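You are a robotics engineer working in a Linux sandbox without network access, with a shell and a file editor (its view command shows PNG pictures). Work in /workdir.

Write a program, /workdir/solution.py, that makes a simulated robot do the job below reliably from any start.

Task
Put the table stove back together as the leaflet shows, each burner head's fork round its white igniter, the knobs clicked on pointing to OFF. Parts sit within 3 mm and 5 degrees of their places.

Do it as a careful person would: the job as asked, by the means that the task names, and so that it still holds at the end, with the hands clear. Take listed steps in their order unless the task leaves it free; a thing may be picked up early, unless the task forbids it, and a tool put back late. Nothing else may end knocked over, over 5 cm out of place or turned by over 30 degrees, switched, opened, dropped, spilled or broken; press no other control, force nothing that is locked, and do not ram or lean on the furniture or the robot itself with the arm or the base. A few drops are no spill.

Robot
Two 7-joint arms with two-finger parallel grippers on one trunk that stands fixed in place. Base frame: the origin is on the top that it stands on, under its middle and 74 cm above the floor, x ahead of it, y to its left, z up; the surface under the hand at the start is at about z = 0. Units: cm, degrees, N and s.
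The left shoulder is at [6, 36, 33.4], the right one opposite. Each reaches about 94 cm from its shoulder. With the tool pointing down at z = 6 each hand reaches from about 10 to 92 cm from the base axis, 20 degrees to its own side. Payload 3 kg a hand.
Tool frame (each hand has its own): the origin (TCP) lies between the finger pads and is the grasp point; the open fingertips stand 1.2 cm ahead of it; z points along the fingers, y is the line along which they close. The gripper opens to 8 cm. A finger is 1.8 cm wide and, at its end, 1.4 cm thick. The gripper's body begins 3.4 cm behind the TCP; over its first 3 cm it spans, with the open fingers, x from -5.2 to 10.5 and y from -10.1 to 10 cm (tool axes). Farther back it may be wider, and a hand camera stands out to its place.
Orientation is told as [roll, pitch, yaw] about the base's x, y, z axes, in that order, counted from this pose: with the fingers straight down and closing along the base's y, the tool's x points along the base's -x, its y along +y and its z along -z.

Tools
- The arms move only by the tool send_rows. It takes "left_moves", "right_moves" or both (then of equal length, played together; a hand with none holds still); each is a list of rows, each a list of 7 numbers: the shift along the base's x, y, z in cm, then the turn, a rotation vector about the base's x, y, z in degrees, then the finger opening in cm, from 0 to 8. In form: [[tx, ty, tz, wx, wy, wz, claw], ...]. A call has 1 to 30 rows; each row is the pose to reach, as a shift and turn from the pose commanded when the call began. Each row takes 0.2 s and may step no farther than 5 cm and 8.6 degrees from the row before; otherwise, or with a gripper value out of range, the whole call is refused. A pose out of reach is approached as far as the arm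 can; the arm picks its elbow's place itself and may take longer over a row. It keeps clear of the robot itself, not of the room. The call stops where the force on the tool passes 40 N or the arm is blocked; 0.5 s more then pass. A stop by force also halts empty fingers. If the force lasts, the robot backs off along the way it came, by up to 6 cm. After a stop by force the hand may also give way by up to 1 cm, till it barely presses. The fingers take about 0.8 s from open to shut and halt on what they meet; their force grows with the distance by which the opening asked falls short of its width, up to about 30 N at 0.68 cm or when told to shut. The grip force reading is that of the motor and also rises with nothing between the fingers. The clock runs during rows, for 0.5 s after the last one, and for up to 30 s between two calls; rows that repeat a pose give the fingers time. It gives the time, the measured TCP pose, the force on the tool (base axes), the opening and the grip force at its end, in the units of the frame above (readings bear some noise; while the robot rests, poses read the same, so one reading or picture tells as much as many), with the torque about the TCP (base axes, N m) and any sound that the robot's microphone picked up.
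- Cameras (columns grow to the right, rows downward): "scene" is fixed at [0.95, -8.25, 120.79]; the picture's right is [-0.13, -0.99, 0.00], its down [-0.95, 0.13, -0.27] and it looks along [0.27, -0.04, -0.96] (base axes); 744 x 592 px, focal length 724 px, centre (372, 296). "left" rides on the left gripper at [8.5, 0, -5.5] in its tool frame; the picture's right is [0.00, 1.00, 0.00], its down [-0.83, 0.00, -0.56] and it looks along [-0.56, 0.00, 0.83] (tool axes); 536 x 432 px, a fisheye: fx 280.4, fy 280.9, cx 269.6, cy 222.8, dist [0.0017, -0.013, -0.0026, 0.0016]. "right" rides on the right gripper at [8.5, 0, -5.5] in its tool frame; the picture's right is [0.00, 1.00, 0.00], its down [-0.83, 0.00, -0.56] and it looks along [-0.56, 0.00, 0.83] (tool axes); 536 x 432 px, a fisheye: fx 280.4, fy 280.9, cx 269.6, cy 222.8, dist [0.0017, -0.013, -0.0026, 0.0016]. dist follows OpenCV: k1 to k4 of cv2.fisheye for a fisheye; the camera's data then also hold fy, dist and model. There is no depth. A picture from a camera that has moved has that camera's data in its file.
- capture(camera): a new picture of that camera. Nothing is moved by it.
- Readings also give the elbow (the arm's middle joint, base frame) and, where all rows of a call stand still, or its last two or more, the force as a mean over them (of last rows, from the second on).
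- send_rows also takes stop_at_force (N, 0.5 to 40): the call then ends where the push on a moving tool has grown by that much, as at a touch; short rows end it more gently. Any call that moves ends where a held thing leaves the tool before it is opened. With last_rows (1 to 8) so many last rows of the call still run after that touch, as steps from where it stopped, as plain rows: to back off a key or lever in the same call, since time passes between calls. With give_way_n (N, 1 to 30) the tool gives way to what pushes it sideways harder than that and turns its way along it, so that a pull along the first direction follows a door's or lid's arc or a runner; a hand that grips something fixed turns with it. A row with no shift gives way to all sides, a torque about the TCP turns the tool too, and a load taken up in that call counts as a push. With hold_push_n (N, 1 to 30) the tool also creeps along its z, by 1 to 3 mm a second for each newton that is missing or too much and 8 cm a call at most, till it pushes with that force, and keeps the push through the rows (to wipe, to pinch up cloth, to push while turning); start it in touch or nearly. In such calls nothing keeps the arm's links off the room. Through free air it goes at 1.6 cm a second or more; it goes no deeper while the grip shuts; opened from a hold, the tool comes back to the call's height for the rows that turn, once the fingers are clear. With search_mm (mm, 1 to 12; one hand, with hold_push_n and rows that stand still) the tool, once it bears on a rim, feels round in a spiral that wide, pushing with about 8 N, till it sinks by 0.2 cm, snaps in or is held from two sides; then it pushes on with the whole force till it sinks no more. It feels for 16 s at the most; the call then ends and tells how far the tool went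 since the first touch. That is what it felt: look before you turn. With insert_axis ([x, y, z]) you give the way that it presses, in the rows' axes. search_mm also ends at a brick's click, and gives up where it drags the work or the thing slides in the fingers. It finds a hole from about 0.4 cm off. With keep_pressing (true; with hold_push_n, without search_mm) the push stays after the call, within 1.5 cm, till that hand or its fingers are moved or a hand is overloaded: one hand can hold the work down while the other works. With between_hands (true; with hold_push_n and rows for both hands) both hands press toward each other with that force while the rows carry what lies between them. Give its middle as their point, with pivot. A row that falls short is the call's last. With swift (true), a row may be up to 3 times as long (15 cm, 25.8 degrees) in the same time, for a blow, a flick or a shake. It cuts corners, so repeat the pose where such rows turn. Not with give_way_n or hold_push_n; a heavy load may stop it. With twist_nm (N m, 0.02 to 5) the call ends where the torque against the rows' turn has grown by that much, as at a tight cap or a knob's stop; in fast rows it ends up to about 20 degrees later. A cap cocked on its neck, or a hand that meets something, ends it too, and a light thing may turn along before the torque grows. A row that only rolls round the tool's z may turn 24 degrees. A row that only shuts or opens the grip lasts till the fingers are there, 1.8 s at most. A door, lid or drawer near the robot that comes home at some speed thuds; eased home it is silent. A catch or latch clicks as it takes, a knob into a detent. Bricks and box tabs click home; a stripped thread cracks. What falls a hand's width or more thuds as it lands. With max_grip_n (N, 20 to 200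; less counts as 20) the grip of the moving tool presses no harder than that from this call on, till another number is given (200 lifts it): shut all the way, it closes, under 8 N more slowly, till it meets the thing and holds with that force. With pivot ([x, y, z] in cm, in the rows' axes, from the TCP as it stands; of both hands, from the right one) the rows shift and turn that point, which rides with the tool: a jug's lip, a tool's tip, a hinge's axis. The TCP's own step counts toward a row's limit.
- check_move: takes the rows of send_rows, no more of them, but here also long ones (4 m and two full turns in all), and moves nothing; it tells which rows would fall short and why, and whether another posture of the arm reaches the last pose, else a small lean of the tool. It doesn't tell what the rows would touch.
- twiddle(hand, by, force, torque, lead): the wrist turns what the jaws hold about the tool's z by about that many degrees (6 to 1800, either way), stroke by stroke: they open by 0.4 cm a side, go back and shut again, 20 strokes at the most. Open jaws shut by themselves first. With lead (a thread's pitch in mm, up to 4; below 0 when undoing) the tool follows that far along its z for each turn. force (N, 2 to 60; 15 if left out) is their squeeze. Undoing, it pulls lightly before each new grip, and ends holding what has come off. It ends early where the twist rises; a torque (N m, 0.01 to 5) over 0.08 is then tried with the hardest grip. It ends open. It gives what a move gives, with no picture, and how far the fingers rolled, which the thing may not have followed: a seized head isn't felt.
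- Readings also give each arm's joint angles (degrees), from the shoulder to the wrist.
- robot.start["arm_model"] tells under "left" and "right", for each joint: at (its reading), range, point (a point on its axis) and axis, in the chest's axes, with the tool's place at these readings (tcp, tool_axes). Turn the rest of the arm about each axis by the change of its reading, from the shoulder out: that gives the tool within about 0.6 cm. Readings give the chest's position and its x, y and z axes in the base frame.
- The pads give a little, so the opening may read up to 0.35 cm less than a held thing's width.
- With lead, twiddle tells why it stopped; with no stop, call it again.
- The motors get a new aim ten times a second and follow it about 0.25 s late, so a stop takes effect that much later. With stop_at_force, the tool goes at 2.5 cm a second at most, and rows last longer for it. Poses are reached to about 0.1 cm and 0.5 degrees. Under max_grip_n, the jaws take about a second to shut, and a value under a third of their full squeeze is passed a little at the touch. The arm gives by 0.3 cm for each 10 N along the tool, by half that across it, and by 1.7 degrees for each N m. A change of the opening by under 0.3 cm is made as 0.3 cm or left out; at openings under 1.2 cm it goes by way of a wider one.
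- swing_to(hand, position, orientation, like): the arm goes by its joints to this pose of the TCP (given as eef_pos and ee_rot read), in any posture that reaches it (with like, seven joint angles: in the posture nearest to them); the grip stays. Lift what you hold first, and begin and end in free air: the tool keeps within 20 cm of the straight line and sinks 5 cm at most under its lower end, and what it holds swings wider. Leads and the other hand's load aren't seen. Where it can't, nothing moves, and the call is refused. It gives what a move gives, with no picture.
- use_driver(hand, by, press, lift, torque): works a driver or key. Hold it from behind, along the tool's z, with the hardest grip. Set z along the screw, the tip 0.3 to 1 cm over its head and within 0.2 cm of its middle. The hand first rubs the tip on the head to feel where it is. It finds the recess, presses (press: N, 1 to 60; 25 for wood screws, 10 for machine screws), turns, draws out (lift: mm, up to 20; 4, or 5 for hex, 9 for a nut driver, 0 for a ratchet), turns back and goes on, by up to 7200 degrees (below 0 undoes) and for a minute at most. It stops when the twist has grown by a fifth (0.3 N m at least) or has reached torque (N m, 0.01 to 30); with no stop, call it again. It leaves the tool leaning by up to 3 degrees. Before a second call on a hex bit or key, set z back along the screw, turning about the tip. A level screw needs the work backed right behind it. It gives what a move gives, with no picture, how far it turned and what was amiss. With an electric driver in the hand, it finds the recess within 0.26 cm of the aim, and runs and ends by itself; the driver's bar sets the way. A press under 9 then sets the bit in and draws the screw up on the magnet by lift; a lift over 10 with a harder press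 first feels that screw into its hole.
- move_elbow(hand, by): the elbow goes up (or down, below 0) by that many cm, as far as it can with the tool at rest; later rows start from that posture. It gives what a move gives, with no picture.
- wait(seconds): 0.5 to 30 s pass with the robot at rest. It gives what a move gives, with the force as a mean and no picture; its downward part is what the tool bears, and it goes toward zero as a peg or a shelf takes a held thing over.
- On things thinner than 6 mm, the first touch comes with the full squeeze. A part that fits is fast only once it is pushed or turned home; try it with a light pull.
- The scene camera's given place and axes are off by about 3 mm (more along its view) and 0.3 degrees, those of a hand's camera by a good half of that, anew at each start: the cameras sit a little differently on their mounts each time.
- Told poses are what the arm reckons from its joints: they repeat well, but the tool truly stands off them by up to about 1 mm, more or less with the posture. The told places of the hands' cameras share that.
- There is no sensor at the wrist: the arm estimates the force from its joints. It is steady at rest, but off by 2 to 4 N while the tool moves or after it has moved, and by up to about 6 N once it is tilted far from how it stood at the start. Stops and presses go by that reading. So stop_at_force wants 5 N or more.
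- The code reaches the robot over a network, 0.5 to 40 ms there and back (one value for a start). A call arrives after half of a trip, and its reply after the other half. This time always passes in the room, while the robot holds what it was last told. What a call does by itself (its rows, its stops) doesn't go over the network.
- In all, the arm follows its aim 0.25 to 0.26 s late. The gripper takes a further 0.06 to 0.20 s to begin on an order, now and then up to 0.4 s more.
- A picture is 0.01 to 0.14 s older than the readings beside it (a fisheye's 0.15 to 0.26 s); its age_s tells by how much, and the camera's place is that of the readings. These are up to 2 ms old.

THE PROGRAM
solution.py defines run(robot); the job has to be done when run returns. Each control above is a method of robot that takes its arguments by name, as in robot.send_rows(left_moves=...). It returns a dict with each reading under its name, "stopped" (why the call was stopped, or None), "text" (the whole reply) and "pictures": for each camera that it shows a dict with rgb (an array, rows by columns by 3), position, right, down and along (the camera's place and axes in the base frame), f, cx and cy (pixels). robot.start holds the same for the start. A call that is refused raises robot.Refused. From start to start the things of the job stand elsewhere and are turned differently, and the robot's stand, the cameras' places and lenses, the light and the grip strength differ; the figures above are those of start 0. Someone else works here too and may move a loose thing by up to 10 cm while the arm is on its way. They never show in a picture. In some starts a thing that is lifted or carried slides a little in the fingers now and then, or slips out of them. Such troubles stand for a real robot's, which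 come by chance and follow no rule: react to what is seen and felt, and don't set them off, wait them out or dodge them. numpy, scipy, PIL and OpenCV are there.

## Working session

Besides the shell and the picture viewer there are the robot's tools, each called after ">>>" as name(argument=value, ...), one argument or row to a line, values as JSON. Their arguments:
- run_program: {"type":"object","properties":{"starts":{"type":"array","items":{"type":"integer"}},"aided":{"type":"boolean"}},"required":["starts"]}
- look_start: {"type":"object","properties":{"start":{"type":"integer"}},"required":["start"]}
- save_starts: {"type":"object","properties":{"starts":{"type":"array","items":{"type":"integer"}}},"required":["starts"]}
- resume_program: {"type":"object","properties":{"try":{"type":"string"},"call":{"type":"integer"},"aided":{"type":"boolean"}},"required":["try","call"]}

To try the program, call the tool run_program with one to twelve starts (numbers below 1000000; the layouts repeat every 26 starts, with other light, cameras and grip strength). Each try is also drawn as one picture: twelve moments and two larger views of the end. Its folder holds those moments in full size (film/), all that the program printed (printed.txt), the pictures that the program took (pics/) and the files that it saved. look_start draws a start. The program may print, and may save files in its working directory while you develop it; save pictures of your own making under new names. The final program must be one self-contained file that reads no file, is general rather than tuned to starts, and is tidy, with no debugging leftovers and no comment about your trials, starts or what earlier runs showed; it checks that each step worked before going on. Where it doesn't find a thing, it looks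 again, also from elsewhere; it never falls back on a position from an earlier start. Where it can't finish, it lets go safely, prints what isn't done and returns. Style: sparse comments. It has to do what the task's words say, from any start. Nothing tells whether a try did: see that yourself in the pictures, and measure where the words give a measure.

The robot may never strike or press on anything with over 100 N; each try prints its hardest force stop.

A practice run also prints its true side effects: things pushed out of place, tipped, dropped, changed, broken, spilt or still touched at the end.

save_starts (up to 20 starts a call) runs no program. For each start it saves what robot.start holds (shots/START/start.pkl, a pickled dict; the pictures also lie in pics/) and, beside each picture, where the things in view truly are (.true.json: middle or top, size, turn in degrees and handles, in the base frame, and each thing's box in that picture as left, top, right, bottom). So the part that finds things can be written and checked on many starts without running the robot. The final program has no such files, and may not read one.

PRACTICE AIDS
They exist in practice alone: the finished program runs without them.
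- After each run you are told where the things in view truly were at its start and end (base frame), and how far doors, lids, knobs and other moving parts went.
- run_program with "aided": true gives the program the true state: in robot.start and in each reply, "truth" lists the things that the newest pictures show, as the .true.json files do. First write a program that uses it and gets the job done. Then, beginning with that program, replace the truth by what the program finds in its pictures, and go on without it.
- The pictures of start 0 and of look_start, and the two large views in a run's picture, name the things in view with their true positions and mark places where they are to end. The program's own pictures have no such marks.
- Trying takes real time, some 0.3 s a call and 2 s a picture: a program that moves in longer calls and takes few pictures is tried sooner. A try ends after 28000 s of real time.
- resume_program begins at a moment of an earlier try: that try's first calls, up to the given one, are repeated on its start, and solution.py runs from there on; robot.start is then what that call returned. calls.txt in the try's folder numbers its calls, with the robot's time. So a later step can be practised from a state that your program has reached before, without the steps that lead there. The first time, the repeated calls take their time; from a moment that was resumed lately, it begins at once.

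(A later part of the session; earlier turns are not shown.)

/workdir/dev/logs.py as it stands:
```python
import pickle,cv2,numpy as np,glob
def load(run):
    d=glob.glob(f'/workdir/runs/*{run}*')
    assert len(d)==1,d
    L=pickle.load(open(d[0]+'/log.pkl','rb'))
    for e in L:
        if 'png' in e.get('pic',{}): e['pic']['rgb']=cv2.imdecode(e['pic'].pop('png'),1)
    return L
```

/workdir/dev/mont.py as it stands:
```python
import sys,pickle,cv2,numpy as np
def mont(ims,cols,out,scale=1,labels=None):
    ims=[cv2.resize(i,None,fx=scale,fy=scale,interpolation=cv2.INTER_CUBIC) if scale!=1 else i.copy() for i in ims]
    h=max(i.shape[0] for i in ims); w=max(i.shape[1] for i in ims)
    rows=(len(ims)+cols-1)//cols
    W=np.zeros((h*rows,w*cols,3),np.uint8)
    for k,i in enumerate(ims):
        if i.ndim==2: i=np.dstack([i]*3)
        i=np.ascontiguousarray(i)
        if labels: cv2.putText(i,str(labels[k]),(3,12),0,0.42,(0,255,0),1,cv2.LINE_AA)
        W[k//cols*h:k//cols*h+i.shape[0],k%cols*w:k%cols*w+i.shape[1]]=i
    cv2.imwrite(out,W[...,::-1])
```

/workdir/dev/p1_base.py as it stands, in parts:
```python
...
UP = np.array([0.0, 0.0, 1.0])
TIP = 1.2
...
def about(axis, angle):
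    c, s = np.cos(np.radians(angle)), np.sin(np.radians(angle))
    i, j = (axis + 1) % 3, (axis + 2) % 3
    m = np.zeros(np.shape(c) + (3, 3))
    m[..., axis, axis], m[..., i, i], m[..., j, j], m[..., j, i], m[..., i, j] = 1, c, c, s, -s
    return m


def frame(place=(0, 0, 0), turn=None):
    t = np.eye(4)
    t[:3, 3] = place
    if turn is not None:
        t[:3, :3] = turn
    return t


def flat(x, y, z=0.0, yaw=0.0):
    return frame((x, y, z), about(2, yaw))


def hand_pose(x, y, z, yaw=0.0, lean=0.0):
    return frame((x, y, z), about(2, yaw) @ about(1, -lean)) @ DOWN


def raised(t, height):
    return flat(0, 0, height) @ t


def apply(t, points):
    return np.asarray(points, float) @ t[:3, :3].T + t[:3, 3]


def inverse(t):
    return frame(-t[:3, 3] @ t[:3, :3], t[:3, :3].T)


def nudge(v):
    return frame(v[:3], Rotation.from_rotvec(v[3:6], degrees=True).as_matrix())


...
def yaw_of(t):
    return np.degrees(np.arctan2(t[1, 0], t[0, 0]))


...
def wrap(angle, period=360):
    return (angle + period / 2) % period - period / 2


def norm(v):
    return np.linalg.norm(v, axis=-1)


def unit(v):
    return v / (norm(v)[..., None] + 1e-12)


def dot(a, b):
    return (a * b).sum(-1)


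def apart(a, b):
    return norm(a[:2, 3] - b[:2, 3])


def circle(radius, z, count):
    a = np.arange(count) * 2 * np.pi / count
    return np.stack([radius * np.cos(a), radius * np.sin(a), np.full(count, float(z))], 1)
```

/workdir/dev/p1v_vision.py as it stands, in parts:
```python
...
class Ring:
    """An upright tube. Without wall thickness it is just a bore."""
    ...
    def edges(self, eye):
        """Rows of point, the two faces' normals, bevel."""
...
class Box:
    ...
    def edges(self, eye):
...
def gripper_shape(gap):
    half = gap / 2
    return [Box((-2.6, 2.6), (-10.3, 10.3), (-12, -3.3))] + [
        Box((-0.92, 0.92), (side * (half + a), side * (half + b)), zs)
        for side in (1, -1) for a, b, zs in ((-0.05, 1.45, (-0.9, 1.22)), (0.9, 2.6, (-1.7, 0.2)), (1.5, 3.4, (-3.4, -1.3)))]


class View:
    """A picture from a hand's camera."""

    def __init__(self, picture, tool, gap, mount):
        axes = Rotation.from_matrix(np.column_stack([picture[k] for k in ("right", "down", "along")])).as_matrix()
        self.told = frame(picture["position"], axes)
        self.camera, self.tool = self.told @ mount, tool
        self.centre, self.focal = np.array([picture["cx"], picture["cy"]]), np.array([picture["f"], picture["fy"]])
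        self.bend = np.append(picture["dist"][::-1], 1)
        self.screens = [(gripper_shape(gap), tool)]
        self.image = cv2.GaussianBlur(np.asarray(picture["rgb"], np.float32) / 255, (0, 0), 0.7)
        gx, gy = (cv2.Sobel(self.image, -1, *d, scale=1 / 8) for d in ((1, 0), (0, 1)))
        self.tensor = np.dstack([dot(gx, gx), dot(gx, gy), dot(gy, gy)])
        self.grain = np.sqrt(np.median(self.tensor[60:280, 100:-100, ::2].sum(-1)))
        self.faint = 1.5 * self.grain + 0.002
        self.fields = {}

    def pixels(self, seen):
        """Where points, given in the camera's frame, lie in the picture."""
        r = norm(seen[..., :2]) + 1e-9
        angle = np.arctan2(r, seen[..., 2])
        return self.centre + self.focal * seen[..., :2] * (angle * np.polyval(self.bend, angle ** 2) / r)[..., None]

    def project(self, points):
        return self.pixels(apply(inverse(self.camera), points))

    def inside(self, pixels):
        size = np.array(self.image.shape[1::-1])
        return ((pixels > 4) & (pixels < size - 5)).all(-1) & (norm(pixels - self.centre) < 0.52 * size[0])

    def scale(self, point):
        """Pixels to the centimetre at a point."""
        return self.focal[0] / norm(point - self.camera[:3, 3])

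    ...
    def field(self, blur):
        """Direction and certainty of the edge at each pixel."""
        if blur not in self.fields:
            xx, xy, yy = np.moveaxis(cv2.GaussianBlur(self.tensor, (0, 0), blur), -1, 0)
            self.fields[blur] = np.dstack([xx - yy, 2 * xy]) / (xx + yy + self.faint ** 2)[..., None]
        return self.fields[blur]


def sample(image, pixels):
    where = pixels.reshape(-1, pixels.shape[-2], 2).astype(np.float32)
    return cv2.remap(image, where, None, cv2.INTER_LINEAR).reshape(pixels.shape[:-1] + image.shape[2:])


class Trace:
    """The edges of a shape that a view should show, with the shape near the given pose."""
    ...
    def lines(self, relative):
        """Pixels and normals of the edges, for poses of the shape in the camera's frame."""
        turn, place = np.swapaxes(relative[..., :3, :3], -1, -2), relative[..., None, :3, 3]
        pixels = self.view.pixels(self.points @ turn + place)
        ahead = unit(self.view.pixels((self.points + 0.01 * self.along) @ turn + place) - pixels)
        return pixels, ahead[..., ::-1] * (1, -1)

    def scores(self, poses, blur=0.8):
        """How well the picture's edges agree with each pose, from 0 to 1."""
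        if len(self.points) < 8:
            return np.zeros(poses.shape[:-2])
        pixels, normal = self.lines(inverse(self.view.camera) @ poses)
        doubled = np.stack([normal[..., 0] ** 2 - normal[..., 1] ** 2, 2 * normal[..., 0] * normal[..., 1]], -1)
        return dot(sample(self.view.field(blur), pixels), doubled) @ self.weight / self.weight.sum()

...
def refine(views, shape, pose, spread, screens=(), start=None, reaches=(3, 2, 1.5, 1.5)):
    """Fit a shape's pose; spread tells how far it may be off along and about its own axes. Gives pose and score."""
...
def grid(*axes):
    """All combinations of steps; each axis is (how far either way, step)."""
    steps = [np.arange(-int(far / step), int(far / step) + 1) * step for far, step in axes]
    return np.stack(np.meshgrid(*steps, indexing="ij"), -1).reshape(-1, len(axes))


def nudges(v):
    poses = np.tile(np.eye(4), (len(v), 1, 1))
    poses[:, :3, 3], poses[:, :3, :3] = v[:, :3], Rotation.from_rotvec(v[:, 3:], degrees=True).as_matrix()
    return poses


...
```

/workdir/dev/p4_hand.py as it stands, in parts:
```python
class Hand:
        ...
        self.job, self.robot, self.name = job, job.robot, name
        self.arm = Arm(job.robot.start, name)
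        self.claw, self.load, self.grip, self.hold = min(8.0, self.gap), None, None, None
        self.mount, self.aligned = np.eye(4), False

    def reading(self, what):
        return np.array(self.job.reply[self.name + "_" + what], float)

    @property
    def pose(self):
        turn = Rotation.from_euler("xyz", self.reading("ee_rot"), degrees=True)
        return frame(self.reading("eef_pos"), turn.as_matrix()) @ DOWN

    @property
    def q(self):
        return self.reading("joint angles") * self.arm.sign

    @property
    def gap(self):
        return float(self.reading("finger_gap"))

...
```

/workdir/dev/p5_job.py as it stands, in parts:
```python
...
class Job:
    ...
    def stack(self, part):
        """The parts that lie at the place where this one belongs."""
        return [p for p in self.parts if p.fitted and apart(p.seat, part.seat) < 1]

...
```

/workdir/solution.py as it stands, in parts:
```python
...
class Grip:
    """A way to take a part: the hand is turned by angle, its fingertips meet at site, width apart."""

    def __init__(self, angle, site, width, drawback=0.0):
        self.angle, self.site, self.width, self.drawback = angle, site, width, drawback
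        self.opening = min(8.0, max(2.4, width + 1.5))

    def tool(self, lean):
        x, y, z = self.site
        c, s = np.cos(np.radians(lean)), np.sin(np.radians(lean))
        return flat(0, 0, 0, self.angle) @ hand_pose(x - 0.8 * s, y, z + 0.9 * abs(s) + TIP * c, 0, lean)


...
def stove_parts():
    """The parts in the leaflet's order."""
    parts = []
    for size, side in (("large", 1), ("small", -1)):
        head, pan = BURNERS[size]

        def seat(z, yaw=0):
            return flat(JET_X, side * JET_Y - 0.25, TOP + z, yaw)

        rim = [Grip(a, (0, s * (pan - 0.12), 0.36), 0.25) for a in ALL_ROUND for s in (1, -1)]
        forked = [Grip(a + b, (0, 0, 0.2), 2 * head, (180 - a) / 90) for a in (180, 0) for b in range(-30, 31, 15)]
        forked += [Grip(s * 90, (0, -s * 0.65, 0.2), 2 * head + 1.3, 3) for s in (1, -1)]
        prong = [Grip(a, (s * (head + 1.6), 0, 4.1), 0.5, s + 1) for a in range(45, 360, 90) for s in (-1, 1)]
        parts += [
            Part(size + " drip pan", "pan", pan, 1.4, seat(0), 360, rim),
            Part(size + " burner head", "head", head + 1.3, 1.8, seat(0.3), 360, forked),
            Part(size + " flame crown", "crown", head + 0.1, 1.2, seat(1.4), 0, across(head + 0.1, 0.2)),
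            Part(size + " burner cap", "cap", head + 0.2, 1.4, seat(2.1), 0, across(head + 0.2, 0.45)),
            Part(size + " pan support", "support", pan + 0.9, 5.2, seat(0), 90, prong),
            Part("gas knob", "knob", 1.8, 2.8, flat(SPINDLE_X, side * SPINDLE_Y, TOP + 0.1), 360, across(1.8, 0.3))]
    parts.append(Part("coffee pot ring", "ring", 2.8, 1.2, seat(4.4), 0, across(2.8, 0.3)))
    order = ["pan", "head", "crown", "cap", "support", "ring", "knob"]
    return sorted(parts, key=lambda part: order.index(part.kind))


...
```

View /tmp/a.png

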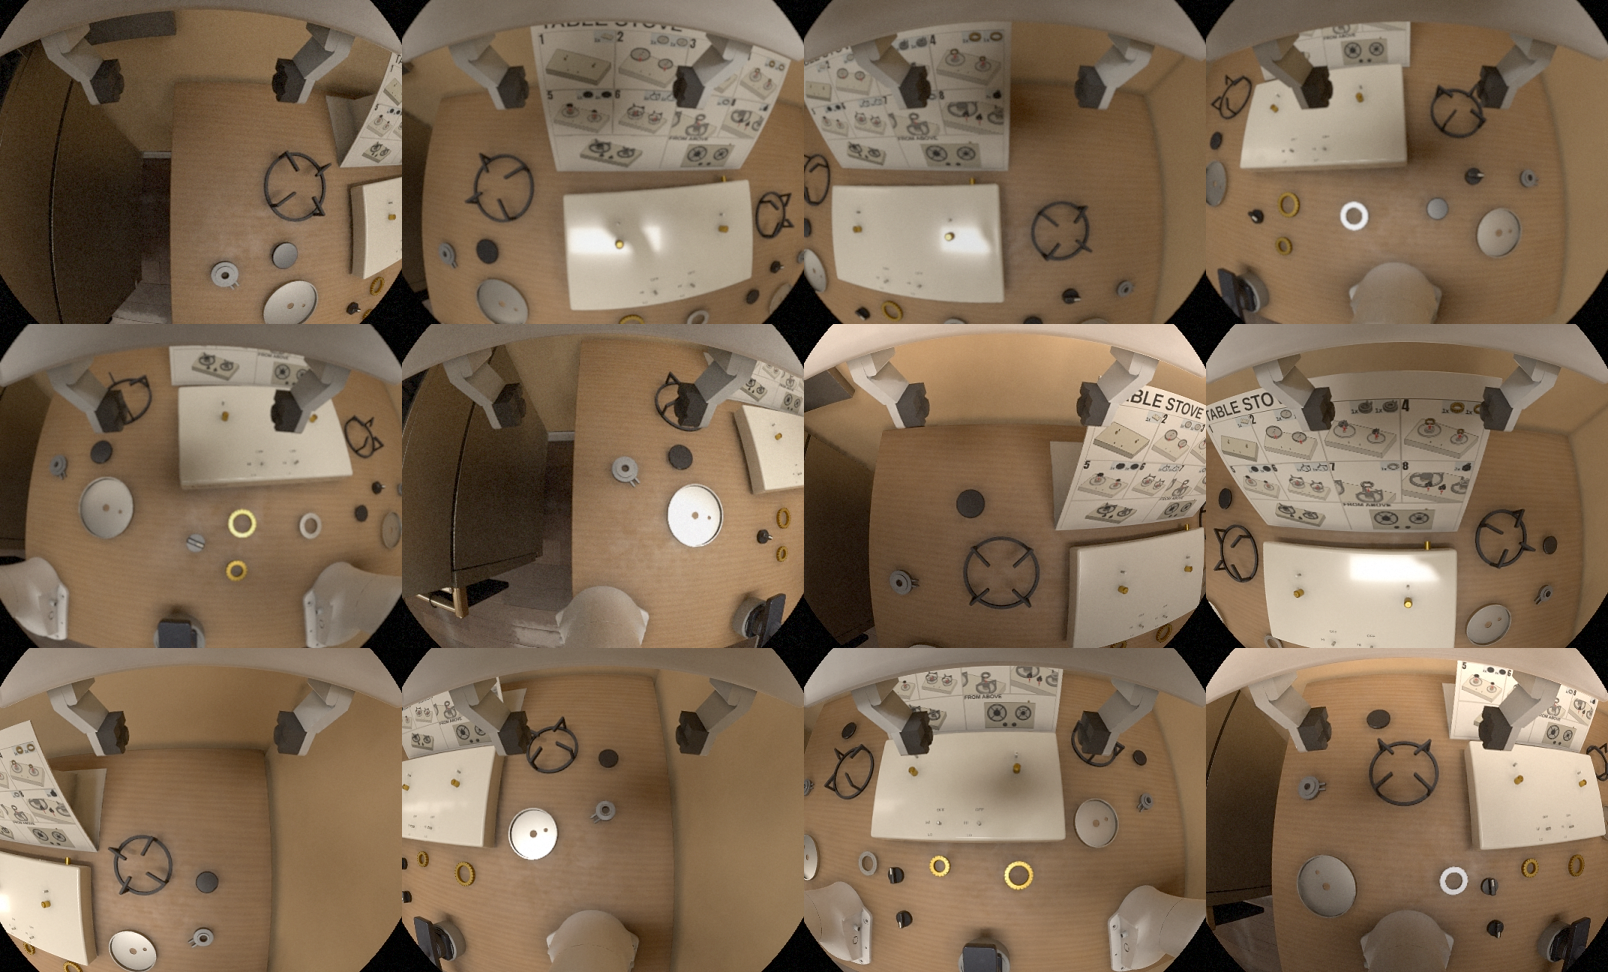

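```bash
cd /workdir; python3 - <<'E'
s=open('dev/p1v_vision.py').read()
s=s.replace('''    def __init__(self, picture, tool, gap, mount):
''','''    def __init__(self, picture, hand):
''').replace('''        self.camera, self.tool = self.told @ mount, tool
''','''        self.hand, self.tool = hand, hand.pose
''').replace("[(gripper_shape(gap), tool)]","[(gripper_shape(hand.gap), self.tool)]")
s=s.replace('''    def pixels(self, seen):''','''    @property
    def camera(self):
        return self.told @ self.hand.mount

    def pixels(self, seen):''')
s=s.replace('''        gx, gy = (cv2.Sobel(self.image, -1, *d, scale=1 / 8) for d in ((1, 0), (0, 1)))
        self.tensor = np.dstack([dot(gx, gx), dot(gx, gy), dot(gy, gy)])
''','''        self.tensor = edge_tensor(self.image)
''')
s=s.replace('''        """Direction and certainty of the edge at each pixel."""
        if blur not in self.fields:
            xx, xy, yy = np.moveaxis(cv2.GaussianBlur(self.tensor, (0, 0), blur), -1, 0)
            self.fields[blur] = np.dstack([xx - yy, 2 * xy]) / (xx + yy + self.faint ** 2)[..., None]
''','''        if blur not in self.fields:
            self.fields[blur] = edge_field(self.tensor, blur, self.faint)
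''')
s=s.replace('''class View:''','''def edge_tensor(image):
    gx, gy = (cv2.Sobel(image, -1, *d, scale=1 / 8) for d in ((1, 0), (0, 1)))
    return np.dstack([dot(gx, gx), dot(gx, gy), dot(gy, gy)])


def edge_field(tensor, blur, faint):
    """The edge at each pixel as a vector: twice its normal's angle, and its certainty."""
    xx, xy, yy = np.moveaxis(cv2.GaussianBlur(tensor, (0, 0), blur), -1, 0)
    return np.dstack([xx - yy, 2 * xy]) / (xx + yy + faint ** 2)[..., None]


def doubled(normal):
    return np.stack([normal[..., 0] ** 2 - normal[..., 1] ** 2, 2 * normal[..., 0] * normal[..., 1]], -1)


class View:''')
s=s.replace('''        doubled = np.stack([normal[..., 0] ** 2 - normal[..., 1] ** 2, 2 * normal[..., 0] * normal[..., 1]], -1)
        return dot(sample(self.view.field(blur), pixels), doubled) @''','''        return dot(sample(self.view.field(blur), pixels), doubled(normal)) @''')
open('dev/p1v_vision.py','w').write(s)
E
cat > dev/p2_parts.py <<'E'
# ---------------------------------------------------------------- the stove and its parts
# A part's frame has its origin under its middle and x towards its igniter hole, fork or pointer.
# The stove's frame has its origin on the table, x towards its back.

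STOVE_X, STOVE_Y, TOP = 11.0, 19.0, 6.0
BURNERS = {"large": (2.7, 6.55, 9.7), "small": (2.0, 5.25, -10.3)}
JET_X, SPINDLE_X, SPINDLE_Y = 2.0, -8.0, 3.6
BODY = [Box((-STOVE_X, STOVE_X), (-STOVE_Y, STOVE_Y), (0.8, TOP), 0.4)]
JETS = [Ring(0, 0.7, TOP, TOP + 1.7, 0, JET_X, y) for head, pan, y in BURNERS.values()]
IGNITERS = [Ring(0, 0.26, TOP, TOP + 1.45, 0, JET_X + head + 0.8, y) for head, pan, y in BURNERS.values()]
SPINDLES = [Ring(0, 0.3, TOP, TOP + 1.33, 0.3, SPINDLE_X, y) for y in (SPINDLE_Y, -SPINDLE_Y)]
SHEET, SHEET_LEAN = [Box((0, 0.05), (-21, 21), (0.3, 29.7))], frame(turn=about(1, 27))
ALL_ROUND = range(0, 360, 15)


class Grip:
    """A way to take a part: the hand is turned by angle, its fingertips meet at site, width apart."""

    def __init__(self, angle, site, width, drawback=0.0):
        self.angle, self.site, self.width, self.drawback = angle, site, width, drawback
        self.opening = min(8.0, max(2.4, width + 1.5))

    def tool(self, lean):
        x, y, z = self.site
        c, s = np.cos(np.radians(lean)), np.sin(np.radians(lean))
        return flat(0, 0, 0, self.angle) @ hand_pose(x - 0.8 * s, y, z + 0.9 * abs(s) + TIP * c, 0, lean)


class Part:
    """body is what is round about a part, key what shows how it is turned; it is alike again after period degrees."""

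    def __init__(self, name, kind, seat, grips, body, key=(), period=0):
        self.name, self.kind, self.seat, self.grips = name, kind, seat, grips
        self.body, self.key, self.shape, self.period = body, list(key), body + list(key), period
        corners = np.vstack([solid.edges(UP) for solid in self.shape])
        self.radius, self.height = norm(corners[:, :2]).max(), corners[:, 2].max()
        self.pose, self.fitted = None, False

    def balls(self):
        ring = np.vstack([circle(self.radius - 0.9, 0.8, int(self.radius * 3)), [(0, 0, 0.8)]])
        return np.column_stack([ring, np.full(len(ring), 1.1)])


def across(radius, z, drawback=0):
    return [Grip(angle, (0, 0, z), 2 * radius, drawback) for angle in ALL_ROUND]


def burner_parts(size):
    head, pan, y = BURNERS[size]

    def part(title, kind, z, *more):
        return Part(f"{size} {title}", kind, flat(JET_X, y, TOP + z), *more)

    rim = [Grip(a, (0, s * (pan - 0.13), 0.36), 0.26) for a in ALL_ROUND for s in (1, -1)]
    dish = [Ring(pan - 0.26, pan, 0, 1.4), Ring(0.82, pan - 0.26, 0, 0.3)]
    forked = [Grip(a + b, (0, 0, 0.12), 2 * head, (180 - a) / 90) for a in (180, 0) for b in range(-30, 31, 15)]
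    forked += [Grip(s * 90, (0, -s * 0.65, 0.12), 2 * head + 1.3, 3) for s in (1, -1)]
    fork = [Box((head - 0.2, head + 1.27), (s * 0.45, s * 0.8), (0, 0.88)) for s in (1, -1)]
    by_prong = [Grip(a, (s * (head + 1.7), 0, 3.4), 0.56, s + 1) for a in range(45, 360, 90) for s in (-1, 1)]
    prongs = [Box((inner, pan + 1.03), (-0.28, 0.28), zs, yaw=yaw) for yaw in range(45, 360, 90)
              for inner, zs in ((pan + 0.45, (0.78, 4.15)), (head + 0.35, (4.15, 5.2)))]
    return [
        part("drip pan", "pan", 0, rim, dish, [Ring(0.43, 0.43, 0, 0.3, x=head + 0.8)], 360),
        part("burner head", "head", 0.3, forked,
             [Ring(0.8, head - 0.02, 0, 1.28, 0.03), Ring(0.8, head - 0.86, 1.28, 1.8, 0.03)], fork, 360),
        part("flame crown", "crown", 1.6, across(head + 0.1, 0.12), [Ring(head - 0.7, head + 0.07, 0, 1.2, 0.03)]),
        part("burner cap", "cap", 2.2, across(head + 0.2, 0.12),
             [Ring(0, head + 0.18, 0.61, 1.4, 0.34), Ring(0, head - 0.85, 0, 0.61)]),
        part("pan support", "support", 0, by_prong, [Ring(pan + 0.25, pan + 0.92, 0, 0.78)], prongs, 90)]


def stove_parts():
    """The parts in the leaflet's order."""
    parts = [part for pair in zip(burner_parts("large"), burner_parts("small")) for part in pair]
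    parts.append(Part("coffee pot ring", "ring", raised(parts[-1].seat, 4.5), across(2.8, 0.12),
                      [Ring(1.77, 2.2, 0, 1.2), Ring(2.1, 2.78, 0.72, 1.14)]))
    by_fin = [Grip(a, (0, 0, 1.42), 1.0) for a in (0, 180)]
    fin = [Box((-1.72, 1.72), (-0.51, 0.51), (1.33, 2.8), 0.28), Box((0.1, 1.5), (-0.14, 0.14), (2.8, 2.82))]
    return parts + [Part("gas knob", "knob", flat(SPINDLE_X, y, TOP + 0.1), by_fin + across(1.8, 0.2, 5),
                         [Ring(0, 1.77, 0, 1.33, 0.06)], fin, 360) for y in (SPINDLE_Y, -SPINDLE_Y)]


E
cat > dev/p2f_find.py <<'E'
# ---------------------------------------------------------------- finding things

def sweep(views, shape, pose, steps, blur, tail=np.eye(4), screens=()):
    """The best of the poses that steps along x, y and about z lead to, and its score."""
    poses = pose @ nudges(np.insert(steps, [2, 2, 2], 0, axis=1))
    scores, weights = 0, 1e-9
    for view in views:
        trace = Trace(view, shape, pose @ tail, screens, 120)
        scores = scores + trace.share * np.concatenate(
            [trace.scores(poses[i:i + 4000] @ tail, blur) for i in range(0, len(poses), 4000)])
        weights += trace.share
    return poses[scores.argmax()], scores.max() / weights


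def find_stove(views, near, far):
    pose, _ = sweep(views, BODY, near, grid((far[0], 1), (far[1], 1), (far[2], 4)), 3.5)
    pose, _ = sweep(views, BODY + JETS, pose, grid((1.6, 0.2), (1.6, 0.2), (4, 1)), 1.3)
    pose, _ = refine(views, BODY + JETS, pose, (1, 1, 0, 0, 0, 2))
    return pose, max(Trace(view, JETS, pose).scores(pose, 1.3) for view in views)


def find_leaflet(views, stove):
    """The leaflet's frame: the middle of its lower edge, x towards the back."""
    near = flat(*apply(stove, (STOVE_X + 6, 0, 0)))
    steps = grid((5.5, 0.5), (9, 0.5), (8, 2))
    pose, score = sweep(views, SHEET, near, steps, 2, SHEET_LEAN, [(BODY, stove)])
    return pose if score > 0.3 else None, score


def find_wall(views, within):
    """Where the table ends at the right, beyond y = within."""
    line = [Box((12, 66), (-1, 0), (-1, 0))]
    ys = np.arange(within, within - 45, -0.25)
    poses = nudges(np.outer(ys, np.eye(6)[1]))
    scores = np.mean([Trace(view, line, poses[60]).scores(poses, 1.3) for view in views], 0)
    return ys[np.argmax(scores > 0.8 * scores.max())], scores.max()


def round_spots(view, parts, z, low, high):
    """Places between low and high where circles of the parts' sizes show, for parts that stand at height z."""
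    step = 0.15
    xs, ys = np.arange(low[0] - 8, high[0] + 8, step), np.arange(low[1] - 8, high[1] + 8, step)
    points = np.stack(np.broadcast_arrays(xs, ys[:, None], z + 1.1), -1)
    pixels = view.project(points)
    faint = view.faint * step * view.scale(view.camera[:3, 3] * (1, 1, 0) + z * UP)
    field = edge_field(edge_tensor(sample(view.image, pixels)), 1, 1.5 * faint) * view.inside(pixels)[..., None]
    wanted = ((points[..., :2] > low) & (points[..., :2] < high)).all(-1)
    spots = []
    for part in parts:
        radius = max(ring.outer for ring in part.body) / step - 0.6
        offsets = np.stack(np.meshgrid(*[np.arange(-int(radius) - 3, int(radius) + 4)] * 2), -1)
        band = np.exp(-(norm(offsets) - radius) ** 2)
        kernel = doubled(unit(offsets)) * (band / band.sum())[..., None]
        score = sum(cv2.filter2D(field[..., i], -1, kernel[..., i]) for i in (0, 1))
        peaks = (score > 0.22) & (score == cv2.dilate(score, np.ones((9, 9)))) & wanted
        spots += [(score[i, j], points[i, j, :2], part) for i, j in np.argwhere(peaks)]
    return spots


def yellowness(view, part, pose):
    ring = part.body[0]
    points = apply(pose, circle(ring.outer - 0.45, ring.top, 24))
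    red, green, blue = np.median(sample(view.image, view.project(points)), 0)
    return (green - blue) / (green + 0.05)


E
cat > dev/vis.py <<'E'
import sys,types,time; sys.path.insert(0,'/workdir/dev')
for f in ('p1_base','p1v_vision','p2_parts','p2f_find'): exec(compile(open(f'/workdir/dev/{f}.py').read(),f'/workdir/dev/{f}.py','exec'))
from logs import load
from mont import mont
import cam,pickle
np.set_printoptions(precision=2,suppress=True,linewidth=200)
MOUNTS=pickle.load(open('/workdir/dev/bundle.pkl','rb'))[1]
PARTS={p.name:p for p in stove_parts()}
def truth_pose(t):
    p = flat(t['centre'][0], t['centre'][1], t['foot_top_z'][0], t['yaw'] + 90)
    if 'head' in t['name']: p = p @ flat(-0.65, 0)
    if 'table stove' in t['name']: p = p @ flat(-0.75, 0)
    if 'leaflet' in t['name']: p = p @ flat(-9.65, 0)
    return p
def mkview(e,run=None):
    m=e.get('mount',np.eye(4)) if (run,e['cam']) not in MOUNTS else nudge(MOUNTS[run,e['cam']])
    return View(e['pic'],types.SimpleNamespace(pose=e['tool'],gap=e['gap'],mount=m))
def draw(view,shape,pose,screens=(),size=300):
    t=Trace(view,shape,pose,screens); rel=inverse(view.camera)@pose; px,n=t.lines(rel)
    if not len(px): return np.zeros((size,size,3),np.uint8)
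    lo,hi=px.min(0)-8,px.max(0)+8; c=(lo+hi)/2; k=size/(hi-lo).max()
    M=np.array([[-k,0,size/2+k*c[0]],[0,-k,size/2+k*c[1]]])
    im=(cv2.warpAffine(view.image,M,(size,size),flags=cv2.INTER_CUBIC).clip(0,1)**.6*255).astype(np.uint8)
    for p,w in zip(px,t.weight):
        q=M@np.append(p,1); cv2.circle(im,(int(q[0]*16),int(q[1]*16)),12,(0,255,0) if w>.5 else (255,0,255),-1,cv2.LINE_AA,4)
    return im
def tnear(e,name,p=None):
    c=[t for t in e['truth'] if t['name']==name]
    p=e['tool'][:3,3] if p is None else p
    return min(c,key=lambda t:norm(np.array(t['centre'])-p)) if c else None
def things(L):
    seen={}
    for e in L:
        for t in e['truth']: seen[(t['name'],round(t['centre'][0]),round(t['centre'][1]))]=t
    return list(seen.values())
RUNS=['009_start2']+['010_start%d'%s for s in (4,6,8,9,10,11)]
E
cat > /tmp/a.py <<'E'
exec(open('/workdir/dev/vis.py').read())
ims=[]
for run in RUNS:
    L=load(run)[:6]; V=[mkview(e) for e in L]; T={t['name']:truth_pose(t) for t in things(L)}
    t0=time.time(); S,s=find_stove([V[1],V[4]],flat(40,-5),(14,26,16)); t1=time.time()
    F,f=find_leaflet(V[:3],S); t2=time.time(); w,ws=find_wall(V[2:4],-48)
    d=lambda a,b:np.append((a-b)[:2,3],wrap(yaw_of(a)-yaw_of(b)))
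    print(run,d(S,T['table stove']),'%.2f'%s,F is not None and d(F,T['leaflet']),'%.2f'%f,'wall %.1f %.1f %.2f'%(w,w-T['leaflet'][1,3],ws),'%.1f %.1f'%(t1-t0,t2-t1))
    if len(ims)<6: ims+= [draw(V[1],SHEET,F@SHEET_LEAN,size=500),draw(V[1],BODY+JETS+IGNITERS+SPINDLES,S,size=500),draw(V[2],[Box((12, 66), (-1, 0), (-1, 0))],flat(0,w),size=500)]
mont(ims,3,'/tmp/a.png')
E
python3 /tmp/a.py
```

```text
009_start2 [ 0.01 -0.29  0.13] 0.80 [ 0.11 -0.41  0.  ] 0.88 wall -58.2 -63.9 0.46 1.7 1.0
010_start4 [-0.08  0.3  -0.57] 0.76 [ 0.02 -0.2   0.  ] 0.92 wall -57.8 -57.9 0.34 1.5 0.9
010_start6 [ 0.09 -0.33 -0.26] 0.78 [ 0.26 -0.45  0.  ] 0.93 wall -58.2 -60.1 0.49 1.5 0.9
010_start8 [-0.04  0.49  0.13] 0.63 [-0.34  0.23  0.  ] 0.94 wall -68.5 -60.5 0.45 1.5 1.0
010_start9 [-0.19  0.05  0.5 ] 0.76 [0.01 0.   0.  ] 0.71 wall -53.0 -57.7 0.49 1.5 1.0
010_start10 [-0.26  0.2   0.11] 0.72 [0.02 0.28 0.  ] 0.86 wall -77.5 -59.5 0.33 1.7 1.0
010_start11 [-0.32  0.02 -0.21] 0.78 [ 0.09 -0.04  0.  ] 0.92 wall -58.0 -57.6 0.32 1.5 1.0
```

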